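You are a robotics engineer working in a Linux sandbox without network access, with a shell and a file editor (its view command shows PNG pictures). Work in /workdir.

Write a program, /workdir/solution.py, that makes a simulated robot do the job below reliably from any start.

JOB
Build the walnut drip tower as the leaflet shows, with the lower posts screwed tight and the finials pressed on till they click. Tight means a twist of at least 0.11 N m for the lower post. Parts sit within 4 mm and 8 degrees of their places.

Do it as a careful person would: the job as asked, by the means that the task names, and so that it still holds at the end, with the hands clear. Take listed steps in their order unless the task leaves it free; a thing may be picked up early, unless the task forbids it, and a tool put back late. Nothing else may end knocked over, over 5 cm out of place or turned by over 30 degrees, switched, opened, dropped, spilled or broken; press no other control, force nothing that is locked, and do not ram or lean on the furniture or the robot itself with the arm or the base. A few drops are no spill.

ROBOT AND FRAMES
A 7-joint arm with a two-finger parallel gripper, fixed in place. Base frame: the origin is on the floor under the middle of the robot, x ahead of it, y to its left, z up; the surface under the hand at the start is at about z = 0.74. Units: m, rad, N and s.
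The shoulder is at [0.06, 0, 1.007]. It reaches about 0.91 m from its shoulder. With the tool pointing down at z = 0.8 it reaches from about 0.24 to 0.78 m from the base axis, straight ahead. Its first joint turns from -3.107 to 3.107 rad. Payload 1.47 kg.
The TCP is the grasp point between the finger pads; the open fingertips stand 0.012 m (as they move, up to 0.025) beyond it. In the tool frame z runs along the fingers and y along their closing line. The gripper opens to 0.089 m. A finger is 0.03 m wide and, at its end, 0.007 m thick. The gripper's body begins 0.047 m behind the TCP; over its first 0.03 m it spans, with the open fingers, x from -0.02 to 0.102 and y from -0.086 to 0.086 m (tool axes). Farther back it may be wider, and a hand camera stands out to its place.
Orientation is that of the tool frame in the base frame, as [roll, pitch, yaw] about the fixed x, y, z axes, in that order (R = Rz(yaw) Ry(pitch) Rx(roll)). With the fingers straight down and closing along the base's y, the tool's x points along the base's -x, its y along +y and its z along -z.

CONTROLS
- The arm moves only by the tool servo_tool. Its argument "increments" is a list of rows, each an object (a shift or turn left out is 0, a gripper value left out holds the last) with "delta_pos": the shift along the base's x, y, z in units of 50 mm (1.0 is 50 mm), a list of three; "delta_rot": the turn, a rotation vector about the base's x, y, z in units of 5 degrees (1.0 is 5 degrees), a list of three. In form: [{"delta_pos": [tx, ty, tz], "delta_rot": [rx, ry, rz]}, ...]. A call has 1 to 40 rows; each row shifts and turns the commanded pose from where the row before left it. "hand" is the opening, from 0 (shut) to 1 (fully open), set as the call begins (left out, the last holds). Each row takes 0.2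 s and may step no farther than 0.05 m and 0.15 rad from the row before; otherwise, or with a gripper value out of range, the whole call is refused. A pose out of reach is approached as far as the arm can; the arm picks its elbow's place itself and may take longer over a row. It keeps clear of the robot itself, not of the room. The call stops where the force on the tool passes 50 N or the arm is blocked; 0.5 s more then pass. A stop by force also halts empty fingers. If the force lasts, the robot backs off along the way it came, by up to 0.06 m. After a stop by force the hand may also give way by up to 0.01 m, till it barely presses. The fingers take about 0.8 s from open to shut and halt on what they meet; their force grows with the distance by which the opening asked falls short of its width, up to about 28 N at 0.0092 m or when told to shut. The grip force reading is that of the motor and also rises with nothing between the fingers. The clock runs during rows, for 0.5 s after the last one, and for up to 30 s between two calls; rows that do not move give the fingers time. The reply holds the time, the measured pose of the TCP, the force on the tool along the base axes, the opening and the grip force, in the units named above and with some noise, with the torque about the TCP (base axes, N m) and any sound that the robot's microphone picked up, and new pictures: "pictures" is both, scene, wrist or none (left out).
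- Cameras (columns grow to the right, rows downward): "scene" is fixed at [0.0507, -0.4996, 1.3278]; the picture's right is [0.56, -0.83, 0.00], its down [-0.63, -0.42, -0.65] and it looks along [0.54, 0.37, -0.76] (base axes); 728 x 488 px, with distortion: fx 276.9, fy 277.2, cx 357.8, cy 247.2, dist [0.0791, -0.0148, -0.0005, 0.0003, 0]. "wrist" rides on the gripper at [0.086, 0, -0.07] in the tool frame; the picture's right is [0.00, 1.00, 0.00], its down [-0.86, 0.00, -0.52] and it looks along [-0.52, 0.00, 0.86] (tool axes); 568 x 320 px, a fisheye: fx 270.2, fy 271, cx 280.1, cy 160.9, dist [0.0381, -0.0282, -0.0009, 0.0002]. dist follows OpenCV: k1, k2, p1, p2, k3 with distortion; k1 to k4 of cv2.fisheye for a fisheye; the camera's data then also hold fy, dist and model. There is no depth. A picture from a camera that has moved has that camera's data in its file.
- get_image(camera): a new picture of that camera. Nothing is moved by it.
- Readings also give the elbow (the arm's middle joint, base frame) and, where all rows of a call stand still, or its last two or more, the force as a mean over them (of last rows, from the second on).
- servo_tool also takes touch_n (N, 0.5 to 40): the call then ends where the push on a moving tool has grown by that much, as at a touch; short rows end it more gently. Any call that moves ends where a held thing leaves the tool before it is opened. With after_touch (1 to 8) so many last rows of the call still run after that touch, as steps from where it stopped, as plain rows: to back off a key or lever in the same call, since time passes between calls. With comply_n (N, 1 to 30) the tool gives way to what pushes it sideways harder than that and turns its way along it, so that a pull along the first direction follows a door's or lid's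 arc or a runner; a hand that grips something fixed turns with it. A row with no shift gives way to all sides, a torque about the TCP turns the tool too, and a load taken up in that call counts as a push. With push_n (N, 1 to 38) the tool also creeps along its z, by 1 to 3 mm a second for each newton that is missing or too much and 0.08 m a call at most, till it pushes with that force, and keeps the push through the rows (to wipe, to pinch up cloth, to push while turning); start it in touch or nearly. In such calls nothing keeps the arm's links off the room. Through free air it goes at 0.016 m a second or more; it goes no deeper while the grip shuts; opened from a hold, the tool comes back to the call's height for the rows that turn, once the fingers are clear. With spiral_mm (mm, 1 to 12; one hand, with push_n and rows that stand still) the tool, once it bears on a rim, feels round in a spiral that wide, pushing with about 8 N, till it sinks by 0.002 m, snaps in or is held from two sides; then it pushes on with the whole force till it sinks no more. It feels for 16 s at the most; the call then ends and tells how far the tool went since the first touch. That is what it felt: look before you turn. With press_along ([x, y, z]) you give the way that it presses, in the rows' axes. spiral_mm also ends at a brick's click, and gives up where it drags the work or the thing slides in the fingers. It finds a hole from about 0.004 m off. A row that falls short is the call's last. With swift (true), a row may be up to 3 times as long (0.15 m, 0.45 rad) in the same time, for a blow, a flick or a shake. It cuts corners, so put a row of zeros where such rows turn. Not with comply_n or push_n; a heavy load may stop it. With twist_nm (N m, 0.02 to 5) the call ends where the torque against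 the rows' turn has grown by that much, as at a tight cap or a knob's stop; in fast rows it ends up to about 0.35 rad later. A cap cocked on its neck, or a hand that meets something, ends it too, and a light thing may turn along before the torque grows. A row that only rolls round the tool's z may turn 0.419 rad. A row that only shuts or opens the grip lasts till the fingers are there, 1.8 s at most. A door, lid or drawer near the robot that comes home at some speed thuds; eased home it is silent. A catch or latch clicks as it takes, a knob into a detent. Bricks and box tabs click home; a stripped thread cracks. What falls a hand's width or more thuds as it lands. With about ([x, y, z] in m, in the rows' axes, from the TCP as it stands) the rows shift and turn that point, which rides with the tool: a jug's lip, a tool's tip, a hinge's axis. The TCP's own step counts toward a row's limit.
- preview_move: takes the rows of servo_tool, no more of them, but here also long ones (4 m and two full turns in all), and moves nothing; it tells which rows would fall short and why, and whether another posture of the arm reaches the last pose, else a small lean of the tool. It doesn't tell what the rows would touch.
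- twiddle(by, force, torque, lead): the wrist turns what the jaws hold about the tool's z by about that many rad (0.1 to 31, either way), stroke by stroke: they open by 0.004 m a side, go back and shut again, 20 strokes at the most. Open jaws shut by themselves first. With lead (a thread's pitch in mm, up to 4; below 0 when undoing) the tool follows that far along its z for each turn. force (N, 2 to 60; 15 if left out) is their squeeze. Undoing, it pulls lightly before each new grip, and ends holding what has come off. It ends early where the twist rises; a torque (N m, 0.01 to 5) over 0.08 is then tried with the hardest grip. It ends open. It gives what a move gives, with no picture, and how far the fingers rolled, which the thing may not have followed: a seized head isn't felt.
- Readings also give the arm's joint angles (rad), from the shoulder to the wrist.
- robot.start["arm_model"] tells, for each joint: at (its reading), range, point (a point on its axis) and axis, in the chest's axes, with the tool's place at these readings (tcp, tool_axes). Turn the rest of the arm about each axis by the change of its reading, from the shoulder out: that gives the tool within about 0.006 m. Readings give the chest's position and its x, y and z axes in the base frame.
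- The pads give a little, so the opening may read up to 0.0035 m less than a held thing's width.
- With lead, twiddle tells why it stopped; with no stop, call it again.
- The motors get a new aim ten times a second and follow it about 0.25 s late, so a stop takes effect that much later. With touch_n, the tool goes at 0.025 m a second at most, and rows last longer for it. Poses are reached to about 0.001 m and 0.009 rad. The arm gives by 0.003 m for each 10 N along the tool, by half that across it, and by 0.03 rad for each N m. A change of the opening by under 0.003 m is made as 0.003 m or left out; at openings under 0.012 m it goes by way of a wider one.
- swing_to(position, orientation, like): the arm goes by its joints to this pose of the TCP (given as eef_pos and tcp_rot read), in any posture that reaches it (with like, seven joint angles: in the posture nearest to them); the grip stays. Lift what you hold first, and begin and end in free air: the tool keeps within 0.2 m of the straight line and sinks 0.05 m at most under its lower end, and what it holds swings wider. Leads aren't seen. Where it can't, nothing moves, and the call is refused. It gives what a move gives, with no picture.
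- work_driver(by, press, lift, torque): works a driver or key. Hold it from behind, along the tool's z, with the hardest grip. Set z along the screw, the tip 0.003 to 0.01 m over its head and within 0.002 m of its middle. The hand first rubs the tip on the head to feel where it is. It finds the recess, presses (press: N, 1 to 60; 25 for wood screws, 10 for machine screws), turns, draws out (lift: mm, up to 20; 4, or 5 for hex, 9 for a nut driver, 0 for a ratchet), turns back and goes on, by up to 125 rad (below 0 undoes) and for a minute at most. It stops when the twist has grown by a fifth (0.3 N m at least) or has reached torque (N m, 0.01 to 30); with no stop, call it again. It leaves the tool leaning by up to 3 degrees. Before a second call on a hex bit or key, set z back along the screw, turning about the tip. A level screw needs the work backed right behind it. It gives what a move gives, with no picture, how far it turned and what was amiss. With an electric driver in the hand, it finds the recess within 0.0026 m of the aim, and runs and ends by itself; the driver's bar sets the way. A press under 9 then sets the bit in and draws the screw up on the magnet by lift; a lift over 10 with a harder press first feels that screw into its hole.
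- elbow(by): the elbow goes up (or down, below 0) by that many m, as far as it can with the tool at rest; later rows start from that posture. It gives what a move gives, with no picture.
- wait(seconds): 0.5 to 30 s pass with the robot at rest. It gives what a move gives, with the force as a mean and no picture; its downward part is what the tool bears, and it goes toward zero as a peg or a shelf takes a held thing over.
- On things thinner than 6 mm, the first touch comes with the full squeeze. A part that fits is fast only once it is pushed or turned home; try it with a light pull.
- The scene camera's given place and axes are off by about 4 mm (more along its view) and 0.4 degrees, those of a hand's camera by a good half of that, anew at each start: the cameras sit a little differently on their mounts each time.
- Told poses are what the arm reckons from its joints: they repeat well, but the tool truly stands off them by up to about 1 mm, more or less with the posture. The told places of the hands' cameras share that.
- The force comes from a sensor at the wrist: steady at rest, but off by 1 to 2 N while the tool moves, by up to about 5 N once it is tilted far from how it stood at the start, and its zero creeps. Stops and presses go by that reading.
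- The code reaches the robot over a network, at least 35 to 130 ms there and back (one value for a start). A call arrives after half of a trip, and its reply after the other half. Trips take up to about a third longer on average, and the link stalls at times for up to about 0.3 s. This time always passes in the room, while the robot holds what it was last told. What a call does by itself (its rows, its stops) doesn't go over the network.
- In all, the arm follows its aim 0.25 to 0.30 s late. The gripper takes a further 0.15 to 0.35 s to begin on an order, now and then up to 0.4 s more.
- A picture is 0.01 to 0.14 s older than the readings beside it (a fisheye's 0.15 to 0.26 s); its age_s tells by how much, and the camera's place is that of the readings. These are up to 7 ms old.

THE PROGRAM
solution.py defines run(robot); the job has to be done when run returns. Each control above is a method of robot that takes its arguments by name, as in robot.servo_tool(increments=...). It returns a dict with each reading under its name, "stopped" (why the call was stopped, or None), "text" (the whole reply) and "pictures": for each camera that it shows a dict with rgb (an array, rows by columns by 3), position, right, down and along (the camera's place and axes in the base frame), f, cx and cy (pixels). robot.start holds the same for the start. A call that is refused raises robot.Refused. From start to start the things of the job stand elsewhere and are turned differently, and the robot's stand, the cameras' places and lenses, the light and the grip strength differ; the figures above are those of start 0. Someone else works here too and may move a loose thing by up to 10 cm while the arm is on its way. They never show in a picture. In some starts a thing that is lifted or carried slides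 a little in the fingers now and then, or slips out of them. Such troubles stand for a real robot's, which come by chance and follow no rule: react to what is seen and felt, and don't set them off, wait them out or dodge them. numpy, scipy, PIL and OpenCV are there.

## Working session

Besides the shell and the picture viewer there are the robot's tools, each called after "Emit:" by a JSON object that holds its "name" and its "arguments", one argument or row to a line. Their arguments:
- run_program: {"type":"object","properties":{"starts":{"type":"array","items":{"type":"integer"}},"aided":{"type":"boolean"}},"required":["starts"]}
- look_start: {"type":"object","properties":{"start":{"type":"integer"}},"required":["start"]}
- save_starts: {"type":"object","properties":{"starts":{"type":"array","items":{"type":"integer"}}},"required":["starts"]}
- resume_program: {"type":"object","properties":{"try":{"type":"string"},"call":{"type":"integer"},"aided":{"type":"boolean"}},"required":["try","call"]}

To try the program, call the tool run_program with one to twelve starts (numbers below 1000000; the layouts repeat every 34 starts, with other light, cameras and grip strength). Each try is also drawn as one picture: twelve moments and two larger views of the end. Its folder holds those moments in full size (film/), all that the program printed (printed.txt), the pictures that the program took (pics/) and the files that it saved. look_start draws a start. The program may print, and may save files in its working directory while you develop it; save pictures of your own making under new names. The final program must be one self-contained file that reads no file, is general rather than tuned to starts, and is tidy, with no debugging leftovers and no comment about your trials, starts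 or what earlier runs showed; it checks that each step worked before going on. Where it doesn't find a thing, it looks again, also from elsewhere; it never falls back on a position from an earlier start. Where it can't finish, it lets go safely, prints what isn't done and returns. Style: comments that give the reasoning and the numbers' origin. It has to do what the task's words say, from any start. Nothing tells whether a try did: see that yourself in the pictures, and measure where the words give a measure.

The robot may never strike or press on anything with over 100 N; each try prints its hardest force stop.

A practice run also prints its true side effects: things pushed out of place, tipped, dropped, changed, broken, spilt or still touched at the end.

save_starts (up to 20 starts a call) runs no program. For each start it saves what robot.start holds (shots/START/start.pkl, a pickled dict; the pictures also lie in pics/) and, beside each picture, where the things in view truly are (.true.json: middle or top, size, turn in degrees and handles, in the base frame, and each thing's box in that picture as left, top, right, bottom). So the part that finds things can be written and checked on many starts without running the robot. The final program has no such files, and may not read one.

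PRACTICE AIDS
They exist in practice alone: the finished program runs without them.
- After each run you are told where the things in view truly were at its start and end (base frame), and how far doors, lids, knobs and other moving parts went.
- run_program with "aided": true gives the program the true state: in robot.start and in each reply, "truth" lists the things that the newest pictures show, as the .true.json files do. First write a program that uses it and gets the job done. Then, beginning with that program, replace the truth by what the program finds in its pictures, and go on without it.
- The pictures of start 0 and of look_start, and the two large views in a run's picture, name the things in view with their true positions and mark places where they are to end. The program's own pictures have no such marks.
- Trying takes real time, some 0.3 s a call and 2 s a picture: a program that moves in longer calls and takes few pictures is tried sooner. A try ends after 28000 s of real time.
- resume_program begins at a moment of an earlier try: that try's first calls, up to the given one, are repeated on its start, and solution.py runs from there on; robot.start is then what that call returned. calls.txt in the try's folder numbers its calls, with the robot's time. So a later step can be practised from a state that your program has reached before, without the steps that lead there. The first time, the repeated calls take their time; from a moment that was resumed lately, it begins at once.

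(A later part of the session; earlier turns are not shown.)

```bash
cd /workdir; cat src/30_arm.py; cat dev_hooks.py
```

```text
# ----------------------------------------------------------- hand and arm

TABLE = 0.74
SHOULDER = np.array([0.06, 0.0, 1.007])
FULL_OPENING = 0.089
LINK_RADIUS = 0.07
FLIP = np.diag([1.0, -1.0, -1.0])
# The hand camera in the tool frame; its columns are right, down and along.
LENS = Pose([0.086, 0, -0.07], [[0, -0.8556, -0.5176], [1, 0, 0], [0, -0.5176, 0.8556]])
LENS_TILT = 31.2 * DEG


def hand_pose(p, yaw, lean=0.0, roll=0.0):
    """The hand pointing down, its camera on the side yaw; a lean lifts the camera."""
    return Pose(p, Rotation.from_euler("ZXY", [yaw, roll, -lean]).as_matrix() @ FLIP)


def hand_angles(pose):
    yaw, roll, pitch = Rotation.from_matrix(pose.R @ FLIP).as_euler("ZXY")
    return yaw, -pitch, roll


def outward(p):
    return bearing(p - SHOULDER)


def tip_depth(width):
    """How far the fingertips stand beyond the TCP: they swing on 55 mm links."""
    return np.sqrt(0.055 ** 2 - (width / 2 - 0.009) ** 2) - 0.030


def hand_balls(width):
    """The hand as balls (x, y, z, radius) in the tool frame; the fingertips come first."""
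    tip, pad = tip_depth(width), width / 2
    # Along their edges the points are so close that a tray's rim can't pass between them.
    edges = [(x, 0) for x in np.linspace(-0.015, 0.015, 9)] + list(product((-0.015, 0.015), np.arange(4, 21, 4) * MM))
    balls = [(x, side * (pad + y), tip - z, 0.0) for side in (-1, 1)
             for x, z in edges + [(0, 0.007), (0, 0.014)] for y in (0, 0.007 + z / 6)]
    for side in (-1, 1):
        for x in (-0.01, 0, 0.01):
            balls += [(x, side * (pad + 0.006), tip - 0.025, 0.006), (x, side * (pad + 0.009), tip - 0.039, 0.009)]
        balls += [(0, side * (pad + 0.016), tip - 0.058, 0.016), (0, side * (pad + 0.028), tip - 0.08, 0.015)]
    balls += [(0, y, -0.07, 0.024) for y in (-0.032, -0.011, 0.011, 0.032)]
    balls += [(0, y, z, 0.036) for y in (-0.02, 0.02) for z in (-0.095, -0.13)]
    balls += [(0, 0, z, 0.044) for z in (-0.17, -0.21, -0.25)]
    balls += [(-0.043, 0, -0.088, 0.024), (-0.043, 0, -0.113, 0.024)]          # sensor box
    balls += [(0.05, 0, -0.115, 0.012), (0.07, 0, -0.10, 0.012), (0.093, 0, -0.081, 0.025)]  # camera
    return np.array(balls)


def postures(poses):
    """For each pose: the joint angles with the elbow up, the arm's spare reach, and points along its links.

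    Link lengths are those of robot.start["arm_model"]. The wrist lies 0.247 m
    behind the TCP and 0.076 m to the side, in the plane of forearm and tool.
    """
    def dot(a, b):
        return (a * b).sum(1)

    def link(slope):
        return out * np.sin(slope)[:, None] + UP * np.cos(slope)[:, None]

    upper, fore = np.hypot(0.0525, 0.293), np.hypot(0.0775, 0.3425)
    p, x, z = np.array([(pose.p - SHOULDER, pose.R[:, 0], pose.axis) for pose in poses]).swapaxes(0, 1)
    forearm = unit(p * [1, 1, 0])
    for _ in range(8):
        side = unit(forearm - dot(forearm, z)[:, None] * z)
        wrist = p - 0.247 * z - 0.076 * side
        out, span = unit(wrist * [1, 1, 0]), np.linalg.norm(wrist, axis=1)
        slope, d = np.arccos(wrist[:, 2] / span), np.clip(span, 0.06, upper + fore)
        first = slope - np.arccos(np.minimum(1, (upper ** 2 + d * d - fore ** 2) / (2 * upper * d)))
        second = slope + np.arccos(np.minimum(1, (fore ** 2 + d * d - upper ** 2) / (2 * fore * d))) + 0.2225
        before, forearm = forearm, link(second)
    normal, hinge = np.cross(UP, out), np.cross(side, z)
    q = np.array([bearing(out.T), first - 0.1773, 0 * first, second - first + 0.1773,
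                  np.arctan2(dot(np.cross(normal, hinge), forearm), dot(normal, hinge)),
                  np.arccos(np.clip(dot(forearm, z), -1, 1)), np.arctan2(dot(np.cross(side, x), z), dot(side, x))])
    # Keep off the mast behind the shoulder, the joints' limits, and the straight wrist, where the arm has to whirl.
    usable = ((abs(q[0]) < 1.8) & (q[3] < 3.08) & (abs(q[4]) < 1.9) & (q[5] > 0.3) & (q[5] < 2.9) & (abs(q[6]) < 2.9)
              & (dot(before, forearm) > np.cos(0.05)))
    elbow = upper * link(first)
    links = SHOULDER + np.concatenate([np.linspace(0 * elbow, elbow, 5, axis=1), np.linspace(elbow, wrist, 7, axis=1)], 1)
    return Postures(q.T, np.where(usable, upper + fore - span, -1.0), links)


Postures = namedtuple("Postures", "angles spare links")


def to_polar(pose):
    """Bearing, distance and height from the shoulder's axis, and the hand's angles to that bearing."""
    yaw, lean, roll = hand_angles(pose)
    v = pose.p - SHOULDER
    return np.array([bearing(v), np.hypot(*v[:2]), pose.p[2], wrap(yaw - bearing(v)), lean, roll])


def from_polar(c):
    p = SHOULDER * [1, 1, 0] + heading(c[0]) * c[1] + UP * c[2]
    return hand_pose(p, c[0] + c[3], c[4], c[5])


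def polar_span(a, b):
    """The length of the way between two polar poses, and the hand's turn on it."""
    d = b - a
    return (np.linalg.norm([d[0] * max(a[1], b[1]), d[1], d[2]]),
            np.linalg.norm([d[0] + d[3], d[4], d[5]]) + abs(d[5]) / 2)


def arc(start, end, step, swing=0.14):
    """Poses from start to end that go round the shoulder and never wind the wrist past its stop."""
    a, b = to_polar(start), to_polar(end)
    count = int(np.ceil(max(*np.divide(polar_span(a, b), (step, swing)), 1e-6)))
    return [from_polar(a + (b - a) * k / count) for k in range(1, count + 1)]


def backed(hand, distance):
    return hand.shifted(-hand.axis * distance)


def detours(end):
    """Places by which to leave or reach a pose: higher, nearer the robot, with the hand as it is or straight."""
    c = to_polar(end)
    heights = [c[2] + 0.025, c[2] + 0.06] + [z for z in (0.94, 1.01, 1.08, 1.15, 1.22, 1.3) if z > c[2] + 0.08]
    radii = [c[1]] + [r for r in (c[1] - 0.04, 0.55, 0.45, 0.32) if r < c[1] - 0.03]
    attitudes = [c[3:]] + [[0, lean, 0] for lean in (0, 0.5) if np.linalg.norm(c[3:] - [0, lean, 0]) > 0.45]
    return ([backed(end, 0.04), backed(end, 0.08)]
            + [from_polar([c[0], r, z, *angles]) for z, r, angles in product(heights, radii, attitudes)])


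def shafts(low, high):
    """Places a hand's length from the high end of a way, between which a carried part can rise or sink."""
    heights = [z for z in (low.p[2], low.p[2] + 0.05, low.p[2] + 0.12) if z < high.p[2] - 0.05] + [high.p[2] + 0.005]
    return [Pose([*(high.p + 0.15 * heading(angle))[:2], z], high.R)
            for angle in np.arange(0, 6.2, 45 * DEG) for z in heights if len(heights) > 1]


def line(start, end, step):
    shift, swing = end.p - start.p, turn_between(start.R, end.R)
    count = int(np.ceil(max(np.linalg.norm(shift) / step, np.linalg.norm(swing) / 0.14, 1e-6)))
    return [start.nudged(np.r_[shift, swing] * k / count) for k in range(1, count + 1)]


class Trouble(Exception):
    """A step did not go as it should."""


class Room:
    """What the arm has to keep clear of."""

    def __init__(self):
        self.fixtures, self.loose, self.tower = [], [], []
        self.table, self.bins = None, []
        self.whim = 0.0             # how much chance has a say in the plans, so that one that failed isn't repeated

    @property
    def things(self):
        return self.fixtures + self.loose + self.tower

    def gaps(self, poses, balls, ignore=()):
        """For each pose, how near the arm and the hand's balls come to anything, up to 5 cm; -1 out of reach."""
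        arm = postures(poses)
        hands = np.array([pose.R for pose in poses]) @ balls[:, :3].T + np.array([pose.p for pose in poses])[..., None]
        gaps = np.full(len(poses), 0.05)
        for centres, radii in ((hands, balls[:, 3]), (arm.links.swapaxes(1, 2), np.full(arm.links.shape[1], LINK_RADIUS))):
            gaps = np.minimum(gaps, (centres[:, 2] - radii).min(1) - TABLE)
            low, high = (centres - radii).min(2), (centres + radii).max(2)
            for thing in self.things:
                near = ((low < thing.box[1] + np.maximum(gaps, 0)[:, None]) & (high > thing.box[0] - np.maximum(gaps, 0)[:, None])).all(1)
                if near.any() and thing not in ignore:
                    gaps[near] = np.minimum(gaps[near], (thing.distance(centres[near].swapaxes(1, 2)) - radii).min(1))
        return np.where(arm.spare > 0.001, gaps, -1.0)

    def gap(self, poses, balls, ignore=()):
        return self.gaps(poses, balls, ignore).min()

    def peril(self, poses):
        """How far poses are into the zone where a part that fell would be gone: the table's margin and the bins."""
        points = np.array([pose.p for pose in poses]) * [1, 1, 0] + UP * (TABLE + 0.05)
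        depths = [self.table.distance(points + UP * 0.05)] + [-box.distance(points) for box in self.bins]
        return np.maximum(np.max(depths, 0) + 0.06, 0)

    def route(self, start, goal, balls, ignore=(), laden=False):
        """The legs of a short, free way, or None. Legs are checked only once the shortest way leads over them."""
        ends = np.array([start.p, goal.p])
        tight = np.maximum(self.gaps([start, goal], balls, ignore), -0.004)

        def toll(poses):
            """A way may be as tight as its ends are there; farther on it needs 8 mm, and should have 3 cm."""
            gaps = self.gaps(poses, balls, ignore)
            away = np.linalg.norm(np.array([pose.p for pose in poses])[:, None] - ends, axis=2)
            needed = np.minimum(0.008, (np.minimum(0.7 * tight, tight - MM) + 0.15 * away).min(1))
            wanted = np.minimum(0.03, (tight + 0.3 * away).min(1))
            risk = laden and max(0, self.peril(poses).max() - self.peril([start, goal]).max() - 0.005)
            return np.inf if (gaps < needed).any() else 25 * max(0, (wanted - gaps).max()) + min(5 * risk, 0.35)

        low, high = sorted((start, goal), key=lambda end: end.p[2])
        extras = shafts(low, high) if laden else []
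        if not extras and toll(arc(start, goal, 0.012, 0.07)) == 0:
            return [(start, goal)]
        stops = [start, goal] + [pose for pose in detours(start) + detours(goal) + extras if toll([pose]) < 0.4]
        polar = [to_polar(stop) for stop in stops]
        costs = np.array([[np.dot(polar_span(a, b), (1, 0.08)) + 0.02 for a in polar] for b in polar])
        # A part is carried low, where a fall would do the least harm.
        heights = np.array([max(stop.p[2] - low.p[2], 0) for stop in stops])
        costs *= 1 + laden * 5 * (heights + heights[:, None])
        checked = set()
        while len(checked) < 1600:
            lengths, before = dijkstra(costs, indices=0, return_predecessors=True)
            if np.isinf(lengths[1]):
                break
            way = [1]
            while way[0]:
                way.insert(0, before[way[0]])
            legs = [leg for leg in zip(way, way[1:]) if leg not in checked]
            if not legs:
                return [(stops[a], stops[b]) for a, b in zip(way, way[1:])]
            # Legs mostly fail at the ends of a way, and grossly, which a coarse look shows sooner.
            a, b = min(legs, key=min)
            checked |= {(a, b), (b, a)}
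            extra = toll(arc(stops[a], stops[b], 0.06, 0.4))
            if np.isfinite(extra):
                extra = toll(arc(stops[a], stops[b], 0.012, 0.07))
            costs[a, b] = costs[b, a] = costs[a, b] + extra
            # Where one leg is blocked, others from the same stops mostly are, so other stops get their turn.
            costs[[a, b]] += 0.01 * np.isinf(extra)
        return None


class Arm:
    """The robot's controls, in terms of poses.

    Rows move the commanded pose, and the joints settle up to 0.6 mm off it, now
    to this side, now to that. So aim, the estimate of that pose, follows the
    readings only slowly; going by each reading would double the scatter.
    """

    def __init__(self, robot):
        self.robot, self.heard = robot, ""
        self.read(robot.start)

    def read(self, reply, aim=None):
        self.reply = reply
        self.pose = Pose(reply["eef_pos"], Rotation.from_euler("xyz", reply["tcp_rot"]).as_matrix())
        self.width = reply["gripper_width"]
        self.force = np.array(reply.get("mean force", reply["wrist_force"]))
        self.stopped = reply["stopped"]
        self.heard += "".join(row for row in reply["text"].splitlines() if row.startswith("heard"))
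        self.aim = self.pose
        if aim and not self.stopped:
            miss = np.r_[self.pose.p - aim.p, turn_between(aim.R, self.pose.R)]
            if np.linalg.norm(miss[:3]) < 2.5 * MM and np.linalg.norm(miss[3:]) < 0.02:
                self.aim = aim.nudged(0.3 * miss)

    def follow(self, poses, rest=0, width=None, look=False, **options):
        """Go through poses, one row each, then rest for some rows. True if nothing stopped the arm."""
        poses = list(poses)
        poses += [poses[-1] if poses else self.aim] * rest
        if width is not None:
            options["hand"] = float(np.clip(width / FULL_OPENING, 0, 1))
        while poses:
            part, poses = poses[:40], poses[40:]
            rows = [{} if new is old else {"delta_pos": ((new.p - old.p) / 0.05).tolist(),
                                           "delta_rot": (turn_between(old.R, new.R) / (5 * DEG)).tolist()}
                    for old, new in zip([self.aim] + part, part)]
            if look and not poses:
                options["pictures"] = "wrist"
            self.read(self.robot.servo_tool(increments=rows, **options), part[-1])
            if self.stopped:
                return False
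            if poses:
                poses[:1] = line(self.aim, poses[0], 0.048)
        return True

    def straight(self, goal, step=0.02, **options):
        return self.follow(line(self.aim, goal, step), **options)

    def shift(self, by, step=0.02, **options):
        return self.straight(self.aim.shifted(by), step, **options)

    def grip(self, width, **options):
        self.follow([], rest=1, width=width, **options)

    def unwind(self, pose):
        """Go to a pose by the joints, into the posture with which the ways are planned."""
        orientation = Rotation.from_matrix(pose.R).as_euler("xyz")
        with suppress(self.robot.Refused):
            self.read(self.robot.swing_to(position=pose.p.tolist(), orientation=orientation.tolist(),
                                          like=postures([pose]).angles[0].tolist()))

    def lift_elbow(self):
        """Long moves let the elbow drift sideways, and the ways are planned with it on top."""
        if np.linalg.norm(self.reply["elbow"] - postures([self.pose]).links[0, 4]) > 0.06:
            self.read(self.robot.elbow(by=0.15))


# ======== development hooks (not part of the final program)
import pickle, time, sys, os, json, traceback
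np.set_printoptions(precision=1, suppress=True, linewidth=200)
_SH = {s.name: s for s in sum(LISTING, [BASE, TRAY, COLLAR, RIBS])}
def _pack(t):
    if t is None: return None
    sh = t.shape
    key = sh.name if sh.name in _SH else (('holder', HOLDERS.index(sh)) if sh in HOLDERS else (type(sh).__name__, sh.name, tuple(sh.half * 2000)))
    return key, t.pose.p.copy(), t.pose.R.copy(), getattr(t, 'rating', None)
def _unpack(k):
    if k is None: return None
    key, p, R, rating = k
    sh = _SH[key] if isinstance(key, str) else HOLDERS[key[1]] if key[0] == 'holder' else {'Tray': Tray, 'Board': Board}[key[0]](key[1], key[2], [], None)
    if type(sh) is Tray and sh is not TRAY:
        R = R @ turn(UP * np.pi / 2 * (sh.half[0] > sh.half[1])); sh = TRAY
    t = Thing(sh, Pose(p, R), rating or 0)
    return t
def _state(b):
    return dict(fix=b.camera.fix.copy(), gain=b.camera.gain, fixtures=[_pack(t) for t in b.room.fixtures], loose=[_pack(t) for t in b.room.loose],
                tower=[_pack(t) for t in b.room.tower], held=_pack(b.held), table=_pack(b.room.table))
def _restore(b, s):
    b.camera.fix, b.camera.gain = s['fix'], s['gain']
    b.room.fixtures, b.room.loose, b.room.tower = ([_unpack(k) for k in s[n]] for n in ('fixtures', 'loose', 'tower'))
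    b.held = _unpack(s['held'])
    b.trays = [t for t in b.room.fixtures if isinstance(t.shape, Tray)]
    b.holders = [t for t in b.room.fixtures if t.shape in HOLDERS]; b.misses = []
    b.room.table = _unpack(s.get('table'))
    b.room.bins = [t for t in b.room.fixtures if t.shape.name == 'bin']
LOG, TR = [], []
def dbg(*a):
    TR.append(f"[{_R.n} {_R.t:.0f}] " + ' '.join(str(x) for x in a))
class _Rob:
    def __init__(s, r): s.r, s.n, s.t, s.start, s.Refused = r, 0, 0, r.start, r.Refused
    def __getattr__(s, k):
        def f(**kw):
            out = getattr(s.r, k)(**kw); s.n += 1; s.t = out.get('time', s.t)
            txt = out['text']
            extra = [l.split(';')[0].replace('the force on the tool changed by as much as was asked', 'touch') for l in txt.split('\n') if not l.startswith(('time', 'eef', 'tcp', 'joint', 'elbow:', 'chest', 'ft_t', 'grip', 'pict', 'truth', 'wrist_f', 'mean f', 'strokes', 'wrist', 'scene'))]
            if k == 'elbow': dbg('    elbow')
            elif extra and 'eef_pos' in out: dbg('   ', k, round(out['eef_pos'][2] * 1000, 1), np.array(out['wrist_force']), ' / '.join(extra)[:200])
            return out
        return f
def _wrap(name, before=None, after=None):
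    old = getattr(Builder, name)
    def new(self, *a, **k):
        ctx = before(self, *a, **k) if before else None
        out = old(self, *a, **k)
        if after: after(self, out, ctx, *a, **k)
        return out
    setattr(Builder, name, new)
def _view(b, v, c):
    f = sys._getframe(2); names = []
    while f and len(names) < 4:
        if f.f_code.co_name not in ('new', 'go', '<listcomp>', 'rise', 'carry', 'build', 'run', '_run'): names.append(f.f_code.co_name)
        f = f.f_back
    LOG.append(dict(n=_R.n, tag='<'.join(names), pic={k: x for k, x in v.picture.items() if k != 'rgb'}, jpg=cv2.imencode('.png', v.picture['rgb'])[1],
                    p=v.hand.p, R=v.hand.R, w=v.width, truth=b.arm.reply.get('truth'), state=_state(b)))
_wrap('view', after=_view)
def _mount(b, step):
    dbg('==== step', len(b.room.tower), step.shape.name, 'cpu', round(time.process_time()), 'q3', b.arm.reply['joint angles'][2])
    pickle.dump(_state(b), open(f'state_{_R.n}.pkl', 'wb')); _flush()
    return len(b.room.tower)
def _truth(b, t):
    """error of a believed thing against the truth (mm), if aided"""
    key = {'lower post': 'lower post', 'upper post': 'upper post', 'carafe': 'drip carafe', 'lid': 'tower lid'}.get(t.shape.name, t.shape.name)
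    c = [u for u in b.arm.reply.get('truth') or [] if key in u['name']]
    if not c: return ''
    u = min(c, key=lambda u: np.linalg.norm(u['centre'] - t.middle)); e = (t.middle - u['centre']) * 1000
    return f"err {e} truetilt {u['tilt']}" if np.linalg.norm(e) < 40 else ''
def _mounted(b, o, c, step, *a):
    t = b.room.tower[-1]; rel = b.room.tower[0].pose.local(t.middle) * 1000 - [step.side * 72, 0, step.seat + t.shape.height * 500]
    dbg('placed', step.shape.name, rel, 'tilt', round(t.pose.tilt / DEG, 1), _truth(b, t))
_wrap('mount', _mount)
_wrap('inspect', after=_mounted)
def _desc(b, t): return f"{t.middle * 1000} tilt {t.pose.tilt / DEG:.0f} r {t.rating:.2f} {_truth(b, t) or 'NOT TRUE'}"
_wrap('hunt', lambda b, s, near: dbg('hunt', s.name, near * 1000, 'cpu', round(time.process_time())), lambda b, o, c, s, near: dbg('  FOUND', _desc(b, o), 'cpu', round(time.process_time())))
_wrap('look_close', lambda b, t: (pickle.dump((_pack(t), _state(b), len(LOG)), open(f'close_{_R.n}.pkl', 'wb')), _flush()), lambda b, o, c, t: dbg('  close', len(o), t.shape.name, _desc(b, t)))
_wrap('track_down', after=lambda b, o, c, *a: dbg('  tracked', o.shape.name, _desc(b, o)))
_wrap('nudge', after=lambda b, o, c, t: dbg('  nudge', t.shape.name, o))
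_wrap('set_down', lambda b, p: dbg('  set down at tilt', round(p[0].tilt / DEG)))
_wrap('grip', lambda b, plan: dbg('plan', plan.thing.shape.name, 'pick', np.array(hand_angles(plan.pick @ plan.grasp.hand)) / DEG, 'cost', round(plan.grasp.cost, 2), round(plan.cost, 2), 'at', plan.thing.middle * 1000, 'tilt', round(plan.thing.pose.tilt / DEG)))
_wrap('remeasure', after=lambda b, o, c, t, v: dbg('  remeasure', t.shape.name, len(v), o and f'{(o.middle - t.middle) * 1000} tilt {o.pose.tilt / DEG:.1f} r {o.rating:.2f} z {o.pose.p[2] * 1000:.1f}'))
_wrap('grounded', after=lambda b, o, c, t, v: dbg('  grounded', (o.middle - t.middle) * 1000, _truth(b, o)))
_wrap('check_hold', lambda b, *a: b.grasp.hand.inverse(), lambda b, o, c, *a: dbg('  SLID' if o else '  hold', (b.held.pose.p - c.p) * 1000, turn_between(c.R, b.held.pose.R) / DEG, 'support', round(b.support, 2), 'w', b.arm.width, _truth(b, b.carried())))
_wrap('refit_tower', lambda b, v: b.room.tower[0], lambda b, o, c, v: dbg('  refit', (b.room.tower[0].pose.p - c.pose.p) * 1000, round(wrap(b.room.tower[0].pose.yaw - c.pose.yaw) / DEG, 2), 'support', o and round(o, 2), _truth(b, b.room.tower[0])))
_wrap('insert', after=lambda b, o, c, seat, *a: dbg('  inserted' if o else '  NOT IN', (b.carried().pose.p - seat.p) * 1000, b.arm.force, np.array(hand_angles(b.arm.pose)) / DEG))
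def _stock(b, o, c):
    dbg('fix', b.camera.fix * 1000, 'trays', len(b.trays), 'holders', sum(t.shape in HOLDERS for t in b.room.fixtures), 'clutter', [(t.shape.half[:2] * 2000).round().tolist() for t in b.room.fixtures if t.shape.name == 'bin'])
    dbg(' | '.join(f"{t.shape.name[:9]} {t.rating:.2f}" + (f" tilt {t.pose.tilt / DEG:.0f}" if t.pose.tilt > .06 else '') for t in b.room.loose))
_wrap('take_stock', after=_stock)
_g = Arm.grip
def _grip(a, w, **k):
    _g(a, w, **k); dbg('    grip', round(w * 1000, 1), '->', round(a.width * 1000, 1), a.reply['grip_force'], a.force)
Arm.grip = _grip
def _flush(): open('trace.txt', 'w').write('\n'.join(TR) + '\n')
_move = Builder.move
ARMED = []
def _dropmove(b, poses, **o):
    if ARMED and b.held and sys._getframe(2).f_code.co_name == 'carry':
        ARMED.pop(); k = _RNG.integers(1, max(len(poses) - 1, 2))
        b.arm.follow(poses[:k]); part = b.carried()
        b.arm.follow(poses[k:k + 3], width=b.arm.width + 0.007); b.arm.read(b.robot.wait(seconds=0.6)); b.arm.grip(0.0)
        dbg('  FORCED DROP', part.shape.name, 'row', k, 'of', len(poses), 'foot', part.pose.p * 1000)
        b.held = Thing(part.shape, b.arm.pose.inverse() @ part.pose.shifted((b.arm.pose.p - (part.pose @ b.grasp.hand).p) * .5))
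        return _move(b, [], rest=1)
    return _move(b, poses, **o)
Builder.move = _dropmove
def _drops(b):
    base = b.room.tower[0]; OUT = []
    for k in _RNG.permutation(18)[:DROPS]:
        step = STEPS[k]; b.room.tower = [base]
        if np.linalg.norm((b.arm.pose.p - base.pose.p)[:2]) < 0.25 or b.arm.pose.p[2] < 1.2: b.withdraw()
        for s in STEPS[:k]: b.room.tower.append(Thing(s.shape, b.seat(s)))
        parts = [t for t in b.in_turn() if t.shape is step.shape and t.pose.tilt < .1]
        places = spins(step.shape, b.seat(step))
        plan = parts and b.plan(parts[0], places, step.hover * MM)
        if not plan: continue
        try:
            b.take(plan); ARMED.append(1); b.arm.heard = ''
            b.carry(places, step.hover * MM, plan.grasp)
        except Lost as l:
            if 'slipped' not in str(l): dbg(l); continue
            b.room.tower = [base]; n0 = len(LOG)
            b.look_round(l.thing.middle * [1, 1, 0] + UP * TABLE)
            r = b.robot.get_image(camera='scene'); T = r['truth']
            key = {'carafe': 'drip carafe', 'lid': 'tower lid'}.get(step.shape.name, step.shape.name)
            c = [u for u in T + [u for L in LOG[n0:] for u in L['truth']] if u['name'].endswith(key) and all(np.linalg.norm(u['centre'] - t.middle) > .008 for t in b.room.loose if t.shape is step.shape) and all(np.linalg.norm(np.subtract(u['centre'], o['u']['centre'])) > .008 for o in OUT if o['u'])]
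            u = min(c, key=lambda u: np.linalg.norm((u['centre'] - l.thing.middle)[:2])) if c else None
            OUT.append(dict(k=int(k), near=l.thing.middle, views=(n0, len(LOG)), u=u, T=T, scene=r['pictures']['scene'], state=_state(b)))
            print('DROP', key, 'h', round(l.thing.pose.p[2] * 1000 - 740), u and ('went', round(np.linalg.norm((u['centre'] - l.thing.middle)[:2]) * 1000), 'z', round(u['centre'][2] * 1000 - 740), 'tilt', u['tilt']), b.arm.heard.replace('heard: ', ''))
            if u: b.room.fixtures.append(Thing(Board('bin2', [step.shape.bound * 2000] * 2 + [(u['centre'][2] - TABLE) * 2000], [], None), Pose([*u['centre'][:2], TABLE])))
        except Trouble as t:
            dbg(t)
            if b.held: b.let_go()
        ARMED.clear(); pickle.dump(OUT, open('drops.pkl', 'wb'))
    b.room.tower = [base]; b.survey(offset=5)
    pickle.dump(OUT, open('drops.pkl', 'wb'))
    raise KeyboardInterrupt
_run = run
def run(robot):
    global _R, print
    _R = _Rob(robot); _print = print
    def print(*a): _print(*a); dbg('PRINT', *a)
    if RESUME:
        _R.n = RESUME[1]
        Builder.take_stock = lambda b: _restore(b, RESUME[2])
    global _RNG
    _RNG = np.random.default_rng(int(abs(robot.start['pictures']['scene']['position'][0]) * 1e6))
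    def drops(b):
        try: _drops(b)
        except Trouble as t: dbg(traceback.format_exc()); raise KeyboardInterrupt
    if DROPS: Builder.clear_way = drops
    if FORCE:
        old_take = Builder.take; done = set()
        def take(b, plan):
            old_take(b, plan)
            if plan.thing.shape is b.step.shape and len(b.room.tower) not in done:
                done.add(len(b.room.tower))
                if _RNG.uniform() < FORCE and len(b.room.tower) >= FROM: ARMED.append(1)
        Builder.take = take
    if STOP < 0:
        def stop(b):
            pickle.dump(_state(b), open('state_0.pkl', 'wb'))
            import resource; dbg('mem', resource.getrusage(0).ru_maxrss / 1000, 'cpu', time.process_time())
            raise KeyboardInterrupt
        Builder.clear_way = stop
    elif STOP:
        old = Builder.mount
        def mount(b, step):
            if len(b.room.tower) > STOP: raise KeyboardInterrupt
            return old(b, step)
        Builder.mount = mount
    try: _run(_R)
    except KeyboardInterrupt: pass
    except Exception: dbg(traceback.format_exc()); _print(traceback.format_exc()[-400:])
    _flush(); pickle.dump(LOG, open('log.pkl', 'wb'))
```

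```bash
cd /workdir; for s in 34 36 39 41 53 58; do echo "== $s"; cat runs/023_start$s/printed.txt | cut -c1-200 | head -50; done
```

```text
== 34
Step 2: the lower post has slipped out of the fingers.
Step 3: the carafe has slipped out of the fingers.
Step 4: the carafe cover has slipped out of the fingers.
Step 4: the carafe cover can't be grasped where it is.
Step 4: the fingers have missed the carafe cover.
Step 4: the carafe cover can't be grasped where it is.
Step 4: the carafe cover can't be grasped where it is.
Step 4: the carafe cover can't be grasped where it is.
Step 4: the carafe cover can't be grasped where it is.
Step 4: the carafe cover can't be grasped where it is.
Step 4: the carafe cover can't be grasped where it is.
Step 4: the carafe cover can't be grasped where it is.
Step 4: the carafe cover can't be grasped where it is.
Giving up: the carafe cover could not be set in place. Not in place: carafe cover, shelf, seat ring, brew glass, stone filter, shower dish, upper post, upper post, shelf, finial, finial, seat ring, dr
== 36
Step 2: the lower post has slipped out of the fingers.
Step 3: the carafe has slipped out of the fingers.
Step 3: the arm was stopped on its way.
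Step 3: the arm was stopped on its way.
Step 3: the carafe was laid down to be taken anew.
Step 3: the carafe has fallen off.
Step 4: the carafe cover has slipped out of the fingers.
Step 4: the carafe cover isn't where it was.
Step 4: the carafe cover isn't where it was.
Step 6: the seat ring has slipped out of the fingers.
Step 6: the arm was stopped on its way.
Step 7: the brew glass isn't where it was.
olution.py", line 1576, in remeasure
    (guess,), _ = fit([guess], views, [0.003, 0.003, 0.002, lean, lean, lean], others, (6, 4))
                  ~~~^^^^^^^^^^^^^^^^^^^^^^^^^^^^^^^^^^^^^^^^^^^^^^^^^^^^^^^^^^^^^^^^^^^^^^^^^
  File "solution.py", line 786, in fit
    camera, pivot = views[0].camera, pivot or Pose(things[0].middle)
                    ~~~~~^^^
IndexError: list index out of range

== 39
Step 3: the carafe has slipped out of the fingers.
Step 3: the carafe isn't where it was.
olution.py", line 1576, in remeasure
    (guess,), _ = fit([guess], views, [0.003, 0.003, 0.002, lean, lean, lean], others, (6, 4))
                  ~~~^^^^^^^^^^^^^^^^^^^^^^^^^^^^^^^^^^^^^^^^^^^^^^^^^^^^^^^^^^^^^^^^^^^^^^^^^
  File "solution.py", line 786, in fit
    camera, pivot = views[0].camera, pivot or Pose(things[0].middle)
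                    ~~~~~^^^
IndexError: list index out of range

== 41
Step 1: the lower post has slipped out of the fingers.
Step 2: the lower post has slipped out of the fingers.
Step 2: the lower post isn't where it was.
Step 5: the shelf has slipped out of the fingers.
Step 6: the seat ring has slipped out of the fingers.
Step 7: the brew glass has slipped out of the fingers.
Step 7: the brew glass isn't where it was.
Step 7: there is no free way for the arm.
Step 7: there is no free way for the arm.
Step 7: there is no free way for the arm.
Step 7: the brew glass was laid down to be taken anew.
Step 8: the stone filter has slipped out of the fingers.
Step 8: the stone filter isn't where it was.
Step 8: the stone filter isn't where it was.
Step 8: the stone filter can't be grasped where it is.
Step 8: the stone filter can't be grasped where it is.
Step 8: the stone filter can't be grasped where it is.
Step 8: the stone filter can't be grasped where it is.
Step 8: the stone filter can't be grasped where it is.
Step 8: the stone filter can't be grasped where it is.
Step 8: the stone filter can't be grasped where it is.
Step 8: the stone filter can't be grasped where it is.
Giving up: the stone filter could not be set in place. Not in place: stone filter, shower dish, upper post, upper post, shelf, finial, finial, seat ring, drip valve, water glass, lid
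== 53
Step 1: the lower post has slipped and is barely held.
Step 1: the lower post isn't where it was.
Step 1: the lower post has slipped out of the fingers.
Step 1: the lower post isn't where it was.
Step 1: the lower post has slipped out of the fingers.
Step 2: no lower post is to be seen.
Step 2: no lower post is to be seen.
Step 2: no lower post is to be seen.
Step 2: no lower post is to be seen.
Step 2: no lower post is to be seen.
Step 2: no lower post is to be seen.
Step 2: no lower post is to be seen.
Step 2: no lower post is to be seen.
Step 2: no lower post is to be seen.
Step 2: no lower post is to be seen.
Step 2: no lower post is to be seen.
Giving up: the lower post could not be set in place. Not in place: lower post, carafe, carafe cover, shelf, seat ring, brew glass, stone filter, shower dish, upper post, upper post, shelf, finial, fin
== 58
Step 3: the carafe has slipped out of the fingers.
Step 6: the seat ring has slipped out of the fingers.
Step 7: the brew glass has slipped out of the fingers.
Step 7: no brew glass is to be seen.
Step 7: no brew glass is to be seen.
Step 7: no brew glass is to be seen.
Step 7: no brew glass is to be seen.
Step 7: no brew glass is to be seen.
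Step 7: no brew glass is to be seen.
Step 7: no brew glass is to be seen.
Step 7: no brew glass is to be seen.
Step 7: no brew glass is to be seen.
Step 7: no brew glass is to be seen.
Giving up: the brew glass could not be set in place. Not in place: brew glass, stone filter, shower dish, upper post, upper post, shelf, finial, finial, seat ring, drip valve, water glass, lid
```

```bash
cd /workdir; grep -v "servo_tool\|elbow" runs/023_start34/trace.txt | sed -n 88,135p | cut -c1-190
```

```text
[133 677]   refit [ 0.1 -0.4  0. ] -0.05 support 0.64 err [-0.   0.1 -4.6] truetilt 0
[139 685]   inserted [ 0.4 -0.2  0.7] [ 0.1 -0.4  0.5] [-15.1   0.1  -0.1]
[140 686]     grip 61.5 -> 61.2 0.1 [ 0.2 -0.2  0.3]
[142 690]   refit [ 0.1 -0.4  0. ] 0.23 support 0.68 err [ 0.1 -0.2 -4.6] truetilt 0
[142 690]   remeasure carafe 2 [0.3 0.8 1. ] tilt 0.9 r 0.63 z 759.4
[142 690]   remeasure carafe 2 [0.3 0.8 1. ] tilt 0.9 r 0.63 z 759.4
[142 690] placed carafe [0.5 0.7 0.7] tilt 0.8 err [ 0.2 -0.4  1.4] truetilt 0
[142 690] ==== step 4 carafe cover cpu 236 q3 0.508
[142 690] plan carafe cover pick [45.  -0.9 -0.2] cost 0.3 0.55 at [370.  220.9 755. ] tilt 1
[144 699]   remeasure carafe cover 2 [ 2.3 -0.1 -2. ] tilt 0.5 r 0.70 z 745.5
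[144 699]   remeasure carafe cover 1 [ 0.  0. -0.] tilt 0.5 r 0.82 z 745.5
[144 699]   grounded [0.2 0.2 0.3] err [1.5 1.  0.4] truetilt 0
[148 704]     grip 0.0 -> 54.0 28.1 [ 0.  -0.   0.2]
[149 706]   hold [-0.8  0.3 -0.3] [ 0.1 -0.3  0. ] support 0.77 w 0.054 err [ 1.1  0.3 -0.1] truetilt 0
[153 715]     grip 0.0 -> 0.0 19.8 [ 0.1 -0.2 -0.1]
[153 715]   FORCED DROP carafe cover row 12 of 14 foot [460.8 -87.4 894.2]
[155 718] PRINT Step 4: the carafe cover has slipped out of the fingers.
[155 718] hunt carafe cover [ 458.  -104.   891.6] cpu 239
[159 726]   remeasure brew glass 3 [-0.1 -0.6 -0.2] tilt 0.8 r 0.64 z 747.4
[159 726]   remeasure carafe cover 3 [-1.1  1.5  1.4] tilt 1.7 r 0.75 z 851.8
[162 769]   close 3 carafe cover [ 453.7 -119.2  859.3] tilt 2 r 0.75 err [-0.3 -0.2  1.3] truetilt 0
[165 788]   close 3 carafe cover [ 476.5 -295.6  771.2] tilt 58 r 0.37 NOT TRUE
[168 808]   close 3 carafe cover [471.2  75.7 755.3] tilt 180 r 0.34 NOT TRUE
[168 808]   tracked carafe cover [470.5  71.8 756.5] tilt 175 r 0.31 NOT TRUE
[180 845]   remeasure carafe cover 10 [-1.2  1.5  1.3] tilt 1.5 r 0.77 z 851.7
[183 888]   close 3 carafe cover [ 453.6 -119.2  859.2] tilt 1 r 0.77 err [-0.4 -0.2  1.2] truetilt 0
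[183 888]   close 0 carafe cover [ 626.3 -790.4  782.6] tilt 141 r 0.38 NOT TRUE
[183 888]   tracked carafe cover [ 626.1 -790.4  782.7] tilt 141 r 0.47 NOT TRUE
[183 888]   FOUND [ 626.1 -790.4  782.7] tilt 141 r 0.47 NOT TRUE cpu 412
[183 888] ==== step 4 carafe cover cpu 412 q3 -0.037
[183 888]   nudge carafe cover False
[183 888] PRINT Step 4: the carafe cover can't be grasped where it is.
[183 888] hunt carafe cover [ 626.1 -790.4  782.7] cpu 425
[183 888]   tracked carafe cover [0.  0.  7.5] tilt 0 r 0.00 NOT TRUE
[196 936]   remeasure carafe cover 10 [-1.3  1.5  1.5] tilt 1.2 r 0.79 z 851.9
[199 982]   close 3 carafe cover [ 453.6 -119.2  859.4] tilt 1 r 0.79 err [-0.4 -0.2  1.4] truetilt 0
[203 1002]   close 3 carafe cover [ 368.9 -522.7  767.6] tilt 139 r 0.37 NOT TRUE
[207 1026]   close 3 carafe cover [463.9  70.1 755.5] tilt 0 r 0.27 NOT TRUE
[207 1026]   tracked carafe cover [468.8  68.7 756.6] tilt 172 r 0.28 NOT TRUE
[207 1026]   FOUND [468.8  68.7 756.6] tilt 172 r 0.28 NOT TRUE cpu 550
[207 1026] ==== step 4 carafe cover cpu 551 q3 2.159
[207 1026] plan carafe cover pick [41.1 -3.4 -6.8] cost 3.03 3.57 at [468.8  68.7 756.6] tilt 172
[209 1040]   remeasure carafe cover 2 [-1.5 -2.6  0.6] tilt 169.3 r 0.29 z 764.6
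[209 1040]   remeasure carafe cover 1 [-0.7 -0.8 -1.1] tilt 171.4 r 0.28 z 763.5
[209 1040]   grounded [0.  0.  1.2] 
[213 1046]     grip 0.0 -> 46.0 27.8 [ 0.5 -0.8  0.2]
[214 1047]     grip 52.0 -> 51.6 0.1 [ 0.5 -0.8 -0. ]
[215 1049] PRINT Step 4: the fingers have missed the carafe cover.
```

```bash
cd /workdir; cat src/20_shapes.py; cat dv.py ov.py
```

```text
# ------------------------------------------------------------------ shapes
# Sizes are in mm, measured on the parts. A shape's origin is the middle of its
# foot when it stands as in the leaflet.

def circle(radius, height, x=0.0, spacing=4 * MM, start=0.0, end=2 * np.pi):
    """Points on a level circle or an arc of it, and their tangents."""
    count = int(round(np.clip(2 * np.pi * radius / spacing, 12, 0.18 / spacing) * (end - start) / (2 * np.pi)))
    a = start + (np.arange(count) + 0.5) * (end - start) / max(count, 1)
    c, s = np.cos(a), np.sin(a)
    return np.array([x + radius * c, radius * s, 0 * a + height]).T, np.array([-s, c, 0 * a]).T


def segment(start, end, spacing=4 * MM):
    """Points on a straight edge, and their tangents."""
    run = np.subtract(end, start)
    count = int(np.clip(round(np.linalg.norm(run) / spacing), 1, 30))
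    return start + (np.arange(count)[:, None] + 0.5) / count * run, np.tile(unit(run), (count, 1))


def joined(edges):
    return tuple(np.vstack(column) for column in zip(*edges))


def from_box(*beyond):
    """The signed distance from a box, given how far points lie beyond its faces along each of its axes."""
    return np.sqrt((np.maximum(beyond, 0) ** 2).sum(0)) + np.minimum(np.max(beyond, 0), 0)


def inner_points(shape):
    """Points inside the material: from any side, they show the part's colour."""
    box = np.random.default_rng(0).uniform(-1, 1, (4000, 3)) * [shape.radius, shape.radius, shape.height / 2]
    points = box + shape.middle
    return points[shape.distance(points) < -0.7 * MM][:150]


class Turned:
    """A part with an axis of revolution.

    outside and bore run upward as (radius, height); rims are the circles that
    show as edges in a picture.
    """
    round = True
    CELL = 0.5 * MM
    PAD = 20 * MM

    def __init__(self, name, outside, bore, rims, colour):
        self.name, self.colour = name, colour
        self.outside = np.array(outside) * MM
        self.rims = np.array(rims) * MM
        self.radius, self.height = self.outside.max(0)
        self.half = np.array([self.radius, self.radius, self.height / 2])
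        self.middle = UP * self.height / 2
        self.bound = np.hypot(self.radius, self.height / 2)
        self.edges = {spacing: joined([circle(*rim, 0, spacing) for rim in self.rims]) for spacing in (2 * MM, 4 * MM)}
        profile = np.vstack([[0, 0], self.outside, [0, self.height]])
        self.corners, self.runs = profile[:-1], np.diff(profile, axis=0)
        # Convex corners that are no rims show only where they make the silhouette.
        self.bulges = [k for k in range(1, len(self.runs)) if np.linalg.det(self.runs[k - 1:k + 1]) > 0
                       and abs(self.rims - self.corners[k]).max(1).min() > 1.2 * MM]
        r = np.arange(0, self.radius + self.PAD, self.CELL)[:, None]
        z = np.arange(-self.PAD, self.height + self.PAD, self.CELL) + self.CELL / 2
        solid = r < np.interp(z, *self.outside.T[::-1], left=0, right=0)
        if bore:
            solid &= r >= np.interp(z, *np.array(bore).T[::-1] * MM, left=0, right=0)
        edt = ndimage.distance_transform_edt
        self.field = np.where(solid, 0.5 - edt(solid), edt(~solid) - 0.5) * self.CELL
        heights = np.union1d(self.outside[:, 1], np.arange(0, self.height, 12 * MM))
        rings = [(np.interp(h, *self.outside.T[::-1]), h) for h in heights]
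        self.skin = joined([circle(*ring) for ring in rings + list(self.outside)])[0][::2]
        self.core = inner_points(self)

    def distance(self, points):
        """Signed distance of points (own frame) from the material."""
        r, z = np.hypot(points[..., 0], points[..., 1]), points[..., 2] + self.PAD
        i = np.minimum(r / self.CELL + 0.5, self.field.shape[0] - 1).astype(int)
        j = np.clip(z / self.CELL, 0, self.field.shape[1] - 1).astype(int)
        beyond = np.hypot(np.maximum(r - self.radius, 0),
                          np.maximum(abs(points[..., 2] - self.height / 2) - self.height / 2, 0))
        return np.where(beyond > self.PAD, beyond, self.field[i, j])

    def contour(self, eye):
        """The rims, and the lines where the surface turns away from the eye."""
        spacing = (2 if np.linalg.norm(eye - self.middle) < 0.2 else 4) * MM
        (r, z), (dr, dz), toward = self.corners.T, self.runs.T, bearing(eye)
        facing = np.arccos(np.clip((r * dz + dr * (eye[2] - z)) / (np.hypot(*eye[:2]) * dz + 1e-12), -1, 1))
        edges = [self.edges[spacing]]
        for side in (-1, 1):
            for k in np.flatnonzero((dz > 2 * MM) & (abs(np.cos(facing)) < 0.95)):
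                out = heading(toward + side * facing[k])
                start = out * r[k] + UP * z[k]
                edges.append(segment(start, start + out * dr[k] + UP * dz[k], spacing))
            edges += [circle(r[k], z[k], 0, spacing, *sorted(toward + side * facing[k - 1:k + 1])) for k in self.bulges]
        return joined(edges)

    def depth_below(self, axis):
        """How far the part reaches below its origin when its axis points this way."""
        return max(self.outside @ [np.hypot(*axis[:2]), -axis[2]])


class Board:
    """A flat, oblong part; rims are circles on it as (radius, height, x)."""
    round = False

    def __init__(self, name, size, rims, colour, hole=0.0, inset=0.0):
        self.name, self.colour, self.hole = name, colour, hole * MM
        self.half = np.array(size) * MM / 2
        self.height = size[2] * MM
        self.radius = np.hypot(*self.half[:2])
        self.middle = UP * self.height / 2
        self.bound = np.linalg.norm(self.half)
        self.rims = np.array(rims).reshape(-1, 3) * MM
        x, y, z = *(self.half[:2] - inset * MM), self.height - inset * MM
        corners = np.array([(x, y, z), (-x, y, z), (-x, -y, z), (x, -y, z)])
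        sides = [segment(a, b) for a, b in zip(corners, np.roll(corners, 1, 0))]
        self.edges = joined(sides + [circle(*rim) for rim in self.rims])
        top = joined(sides)[0][::2]
        self.skin = np.vstack([top, top * [1, 1, 0]])
        self.core = inner_points(self)

    def distance(self, points):
        box = from_box(*(abs(points[..., k] - self.middle[k]) - self.half[k] for k in range(3)))
        return np.maximum(box, self.hole - np.hypot(points[..., 0], points[..., 1])) if self.hole else box

    def contour(self, eye):
        return self.edges

    def depth_below(self, axis):
        return 0.0


class Tray(Board):
    """A shallow tray: a floor within a thin rim with round corners."""
    FLOOR = 6 * MM
    RIM = 2.7 * MM
    CORNER = 12 * MM

    def beyond(self, points):
        """How far points lie outside the rim, seen from above."""
        return from_box(*(abs(points[..., k]) - self.half[k] + self.CORNER for k in range(2))) - self.CORNER

    def distance(self, points):
        beyond, z = self.beyond(points), points[..., 2]
        rim = from_box(abs(beyond + self.RIM / 2) - self.RIM / 2, z - self.height)
        return np.minimum(rim, from_box(beyond, z - self.FLOOR))

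    def contour(self, eye):
        points, tangents = self.edges
        straight = (abs(points[:, :2]) < self.half[:2] - self.CORNER).any(1)
        points, tangents = points[straight], tangents[straight]
        return joined([(points, tangents), (points + self.RIM * np.cross(tangents, UP), tangents)])


POST_X = 72 * MM        # studs and shelf holes lie this far from the middle

BASE = Board("base", (190, 120, 18), [(44.7, 20.5, 0), (42.1, 20.5, 0)], "wood", inset=0.4)
TRAY = Tray("tray", (270, 329.4, 16.5), [], "tray")
SHELF = Board("shelf", (184, 58, 10), [(22, 10, 0), (5.5, 10, 72), (5.5, 10, -72)], "wood", hole=22)
LOWER_POST = Turned("lower post", [(9.9, 0), (9.9, 122), (4.9, 122), (4.9, 156), (3.5, 157.5)], [],
                    [(10, 121.8), (5, 155.8), (3.5, 157.7)], "wood brass")
UPPER_POST = Turned("upper post", [(9.8, 0), (9.9, 128), (4.9, 128), (4.9, 147), (3.5, 148.5)], [],
                    [(10, 128.2), (4.9, 129), (5, 147), (3.5, 148.7)], "dark brass")
CARAFE = Turned("carafe", [(38, 0), (38.5, 3), (40.2, 30), (40.5, 52), (24.6, 78), (24.6, 100.5)],
                [(36.5, 4), (38.5, 52), (22.6, 78), (22.6, 100.5)], [(38.5, 3), (24.3, 100.5), (22.5, 100.3)], "glass")
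COVER = Turned("carafe cover", [(20, 0), (20, 8), (27, 8), (27, 15)], [(8, 0), (8, 15)],
               [(27, 9), (27, 15), (8, 15)], "dark")
RING = Turned("seat ring", [(21.7, 0), (21.7, 8.5), (27, 8.5), (27, 16)], [(18.5, 0), (18.5, 16)],
              [(27, 9.3), (27, 15.8), (18.4, 15.7), (18.6, 1.2)], "white")
BREW_GLASS = Turned("brew glass", [(3, 0), (3, 10), (17.3, 12), (17.3, 19), (27.8, 25.5), (27.8, 94.5)],
                    [(15, 22), (25.6, 28), (25.6, 94.5)], [(27.3, 25.2), (28, 94.5), (25.6, 94.5)], "glass")
FILTER = Turned("stone filter", [(23.2, 0), (24, 4.5), (2.4, 4.5), (2.4, 45), (6, 45), (6, 57), (4.5, 58.5)], [],
                [(23.8, 4.4), (20.6, 6), (6, 57), (4.4, 58.5)], "white stone")
DISH = Turned("shower dish", [(24.5, 0), (24.5, 6), (29.3, 6), (29.3, 16.2)],
              [(23, 2), (23, 7), (28, 8), (28, 16.2)], [(29.3, 6.4), (29.3, 16.3)], "copper glint")
FINIAL = Turned("finial", [(10.2, 0), (10.2, 13.6), (9.5, 17), (6.7, 21.4)], [(5, 0), (5, 18)],
                [(10.2, 0.2), (5, 0), (6.7, 21.3)], "brass glint")
VALVE = Turned("drip valve", [(2.7, 0), (2.7, 8), (5, 8), (5, 27), (17.5, 27), (17.5, 40), (24, 40), (24, 48.2)],
               [(15.5, 30), (15.5, 48.2)], [(24, 48.2), (15.6, 47.2)], "brass glint")
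WATER_GLASS = Turned("water glass", [(12.8, 0), (12.8, 14), (28.4, 25.5), (29.5, 96)],
                     [(11.5, 16), (27, 27), (27.7, 96)], [(28.5, 26), (29.7, 96), (27.7, 96)], "glass")
LID = Turned("lid", [(27, 0), (27, 7), (30.6, 7), (30.6, 10.5), (28.6, 12.5), (9, 13), (9, 25.8), (6.9, 28)], [],
             [(30.6, 10.5), (8.9, 13.1), (9, 25.8), (6.9, 28)], "wood")
HOLDERS = [Turned("holder", [(radius, 0), (radius, height)], [(radius - 3.5, 0), (radius - 3.5, height)],
                  [(radius, 0), (radius, height), (radius - 3.5, height)], "holder")
           for radius, height in ((22.5, 22), (23, 39), (18, 10))]
# What the posts and the shelves rest in or on, on their trays.
COLLAR = Turned("collar", [(14, 0), (14, 12)], [(11, 0), (11, 12)], [(14, 12)], None)
RIBS = Board("ribs", (96, 44, 7), [], None)
BASE.hub = Turned("brass ring", [(42, 17), (42, 20.5)], [], BASE.rims[:, :2] / MM, "wood")
SHELF.hub = Turned("shelf hole", [(29, 6.5), (29, 10)], [(22, 6.5), (22, 10)], [(22, 10)], "wood")


class Thing:
    """A shape at a place in the room; rating tells how well pictures bear that out, from 0 to 1."""

    def __init__(self, shape, pose, rating=0.0):
        self.shape, self.rating = shape, rating
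        self.place(pose)

    def place(self, pose):
        self.pose, self.middle, extent = pose, pose.apply(self.shape.middle), abs(pose.R) @ self.shape.half
        self.box = self.middle - extent, self.middle + extent

    def distance(self, points):
        return self.shape.distance(self.pose.local(points))
import pickle,glob,time,sys,json
for f in sorted(glob.glob('/workdir/src/[1-7]*.py')): exec(compile(open(f).read(),f,'exec'))
np.set_printoptions(precision=4,suppress=True,linewidth=200)
from showlog import grid
NAMES={'walnut tower base':BASE,'upper post':UPPER_POST,'lower post':LOWER_POST,'tower shelf':SHELF,'white seat ring':RING,'drip carafe':CARAFE,'carafe cover':COVER,'brew glass':BREW_GLASS,'stone filter':FILTER,'shower dish':DISH,'drip valve':VALVE,'water glass':WATER_GLASS,'tower lid':LID}
def load(run,cam=None):
    L=pickle.load(open(f'/workdir/runs/{run}/log.pkl','rb')); cam=cam or Camera()
    V=[View(cam,l['pic'],Pose(l['p'],l['R']),l['w']) for l in L]
    for v,l in zip(V,L): v.tag=l['tag']
    T=[]
    for l in L:
        for t in l.get('truth') or []:
            if not any(u['name']==t['name'] and np.linalg.norm(np.subtract(u['centre'],t['centre']))<.01 for u in T): T.append(t)
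    return cam,V,T
def tthing(t):
    sh=NAMES.get(t['name'],FINIAL if 'finial' in t['name'] else None)
    if sh is None: return None
    return Thing(sh,Pose(np.array(t['centre'])-UP*t['size'][2]/2,turn(UP*t['yaw']*DEG)))
def big(v,s=2): return cv2.resize(v.picture['rgb'][...,::-1],None,fx=s,fy=s,interpolation=cv2.INTER_CUBIC)
def dots(im,uv,s=2,c=(0,0,255),r=1):
    for u in uv:
        if abs(u).max()<3000: cv2.circle(im,tuple(np.round((u+.5)*s-.5).astype(int).tolist()),r,c,-1)
RUNS=['008_start%d'%s for s in (0,3,6,11,13,14,18,19)]
exec(open('/workdir/dev_hooks.py').read().split("LOG, TR =")[0])
np.set_printoptions(precision=2,suppress=True,linewidth=200)
def load2(run):
    L=pickle.load(open(f'/workdir/runs/{run}/log.pkl','rb')); cam=Camera(); cam.fix=L[-1]['state']['fix']; cam.gain=L[-1]['state']['gain']; V=[]
    for l in L:
        v=View(cam,dict(l['pic'],rgb=cv2.imdecode(l['jpg'],1)),Pose(l['p'],l['R']),l['w']); v.tag=l['tag']; v.n=l['n']; v.truth=l['truth']; v.state=l['state']; V.append(v)
    return cam,V
def st(v,k): return _unpack(v.state[k]) if k=='held' else [_unpack(x) for x in v.state[k]]
exec(open('/workdir/dv.py').read())
def crop(v,p,r=60,s=5,things=(),others=()):
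    uv=v.project(np.array([p]))[0]
    im=big(v,s)
    if things:
        im2=im.copy()
        pts,_=outline(list(things),v,others); dots(im2,v.project(pts),s,(0,0,255),1)
    x,y=int(uv[0]*s),int(uv[1]*s); R=r*s
    def c(im):
        im=np.pad(im,((R,R),(R,R),(0,0))); 
        return im[max(y,0):max(y,0)+2*R,max(x,0):max(x,0)+2*R]
    return c(im2) if things else c(im)
def hs(ims):
    H=max(i.shape[0] for i in ims)
    return np.hstack([np.pad(i,((0,H-i.shape[0]),(0,4),(0,0))) for i in ims])
def vs(ims):
    H=max(i.shape[1] for i in ims)
    return np.vstack([np.pad(i,((0,4),(0,H-i.shape[1]),(0,0))) for i in ims])
def plane(v,o,u,w,ur,vr,res,tick=0.005,gain=1):
    U=np.arange(ur[0],ur[1],res);W=np.arange(vr[1],vr[0],-res)
    P=np.asarray(o)+U[None,:,None]*np.asarray(u)+W[:,None,None]*np.asarray(w)
    m=v.project(P).astype(np.float32)
    im=cv2.remap(v.picture['rgb'][...,::-1].copy(),m[...,0],m[...,1],cv2.INTER_CUBIC)
    im=np.clip(im*float(gain),0,255).astype(np.uint8)
    o2=im.copy()
    for t in np.arange(np.ceil(ur[0]/tick),ur[1]/tick):
        x=int(round((t*tick-ur[0])/res)); cv2.line(o2,(x,0),(x,im.shape[0]),(0,0,255) if t==0 else (255,255,0),1)
        if t%2==0:
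            for q in (im,o2): cv2.putText(q,str(int(round(t*tick*1000))),(x+1,10),0,.35,(0,0,255))
    for t in np.arange(np.ceil(vr[0]/tick),vr[1]/tick):
        y=int(round((vr[1]-t*tick)/res)); cv2.line(o2,(0,y),(im.shape[1],y),(0,0,255) if t==0 else (255,255,0),1)
        if t%2==0:
            for q in (im,o2): cv2.putText(q,str(int(round(t*tick*1000))),(0,y-1),0,.35,(0,0,255))
    return cv2.addWeighted(im,.8,o2,.2,0)
def side(v,o,w,h0,h1,res,axis=(0,0,1),**k):
    a=np.array(axis,float); u=unit(np.cross(np.array(o)-v.lens().p,a))
    return plane(v,o,u,a,(-w,w),(h0,h1),res,**k)
def top(v,o,w,res,h=None,**k): return plane(v,o,[1,0,0],[0,1,0],(-w,w),(-(h or w),h or w),res,**k)
```

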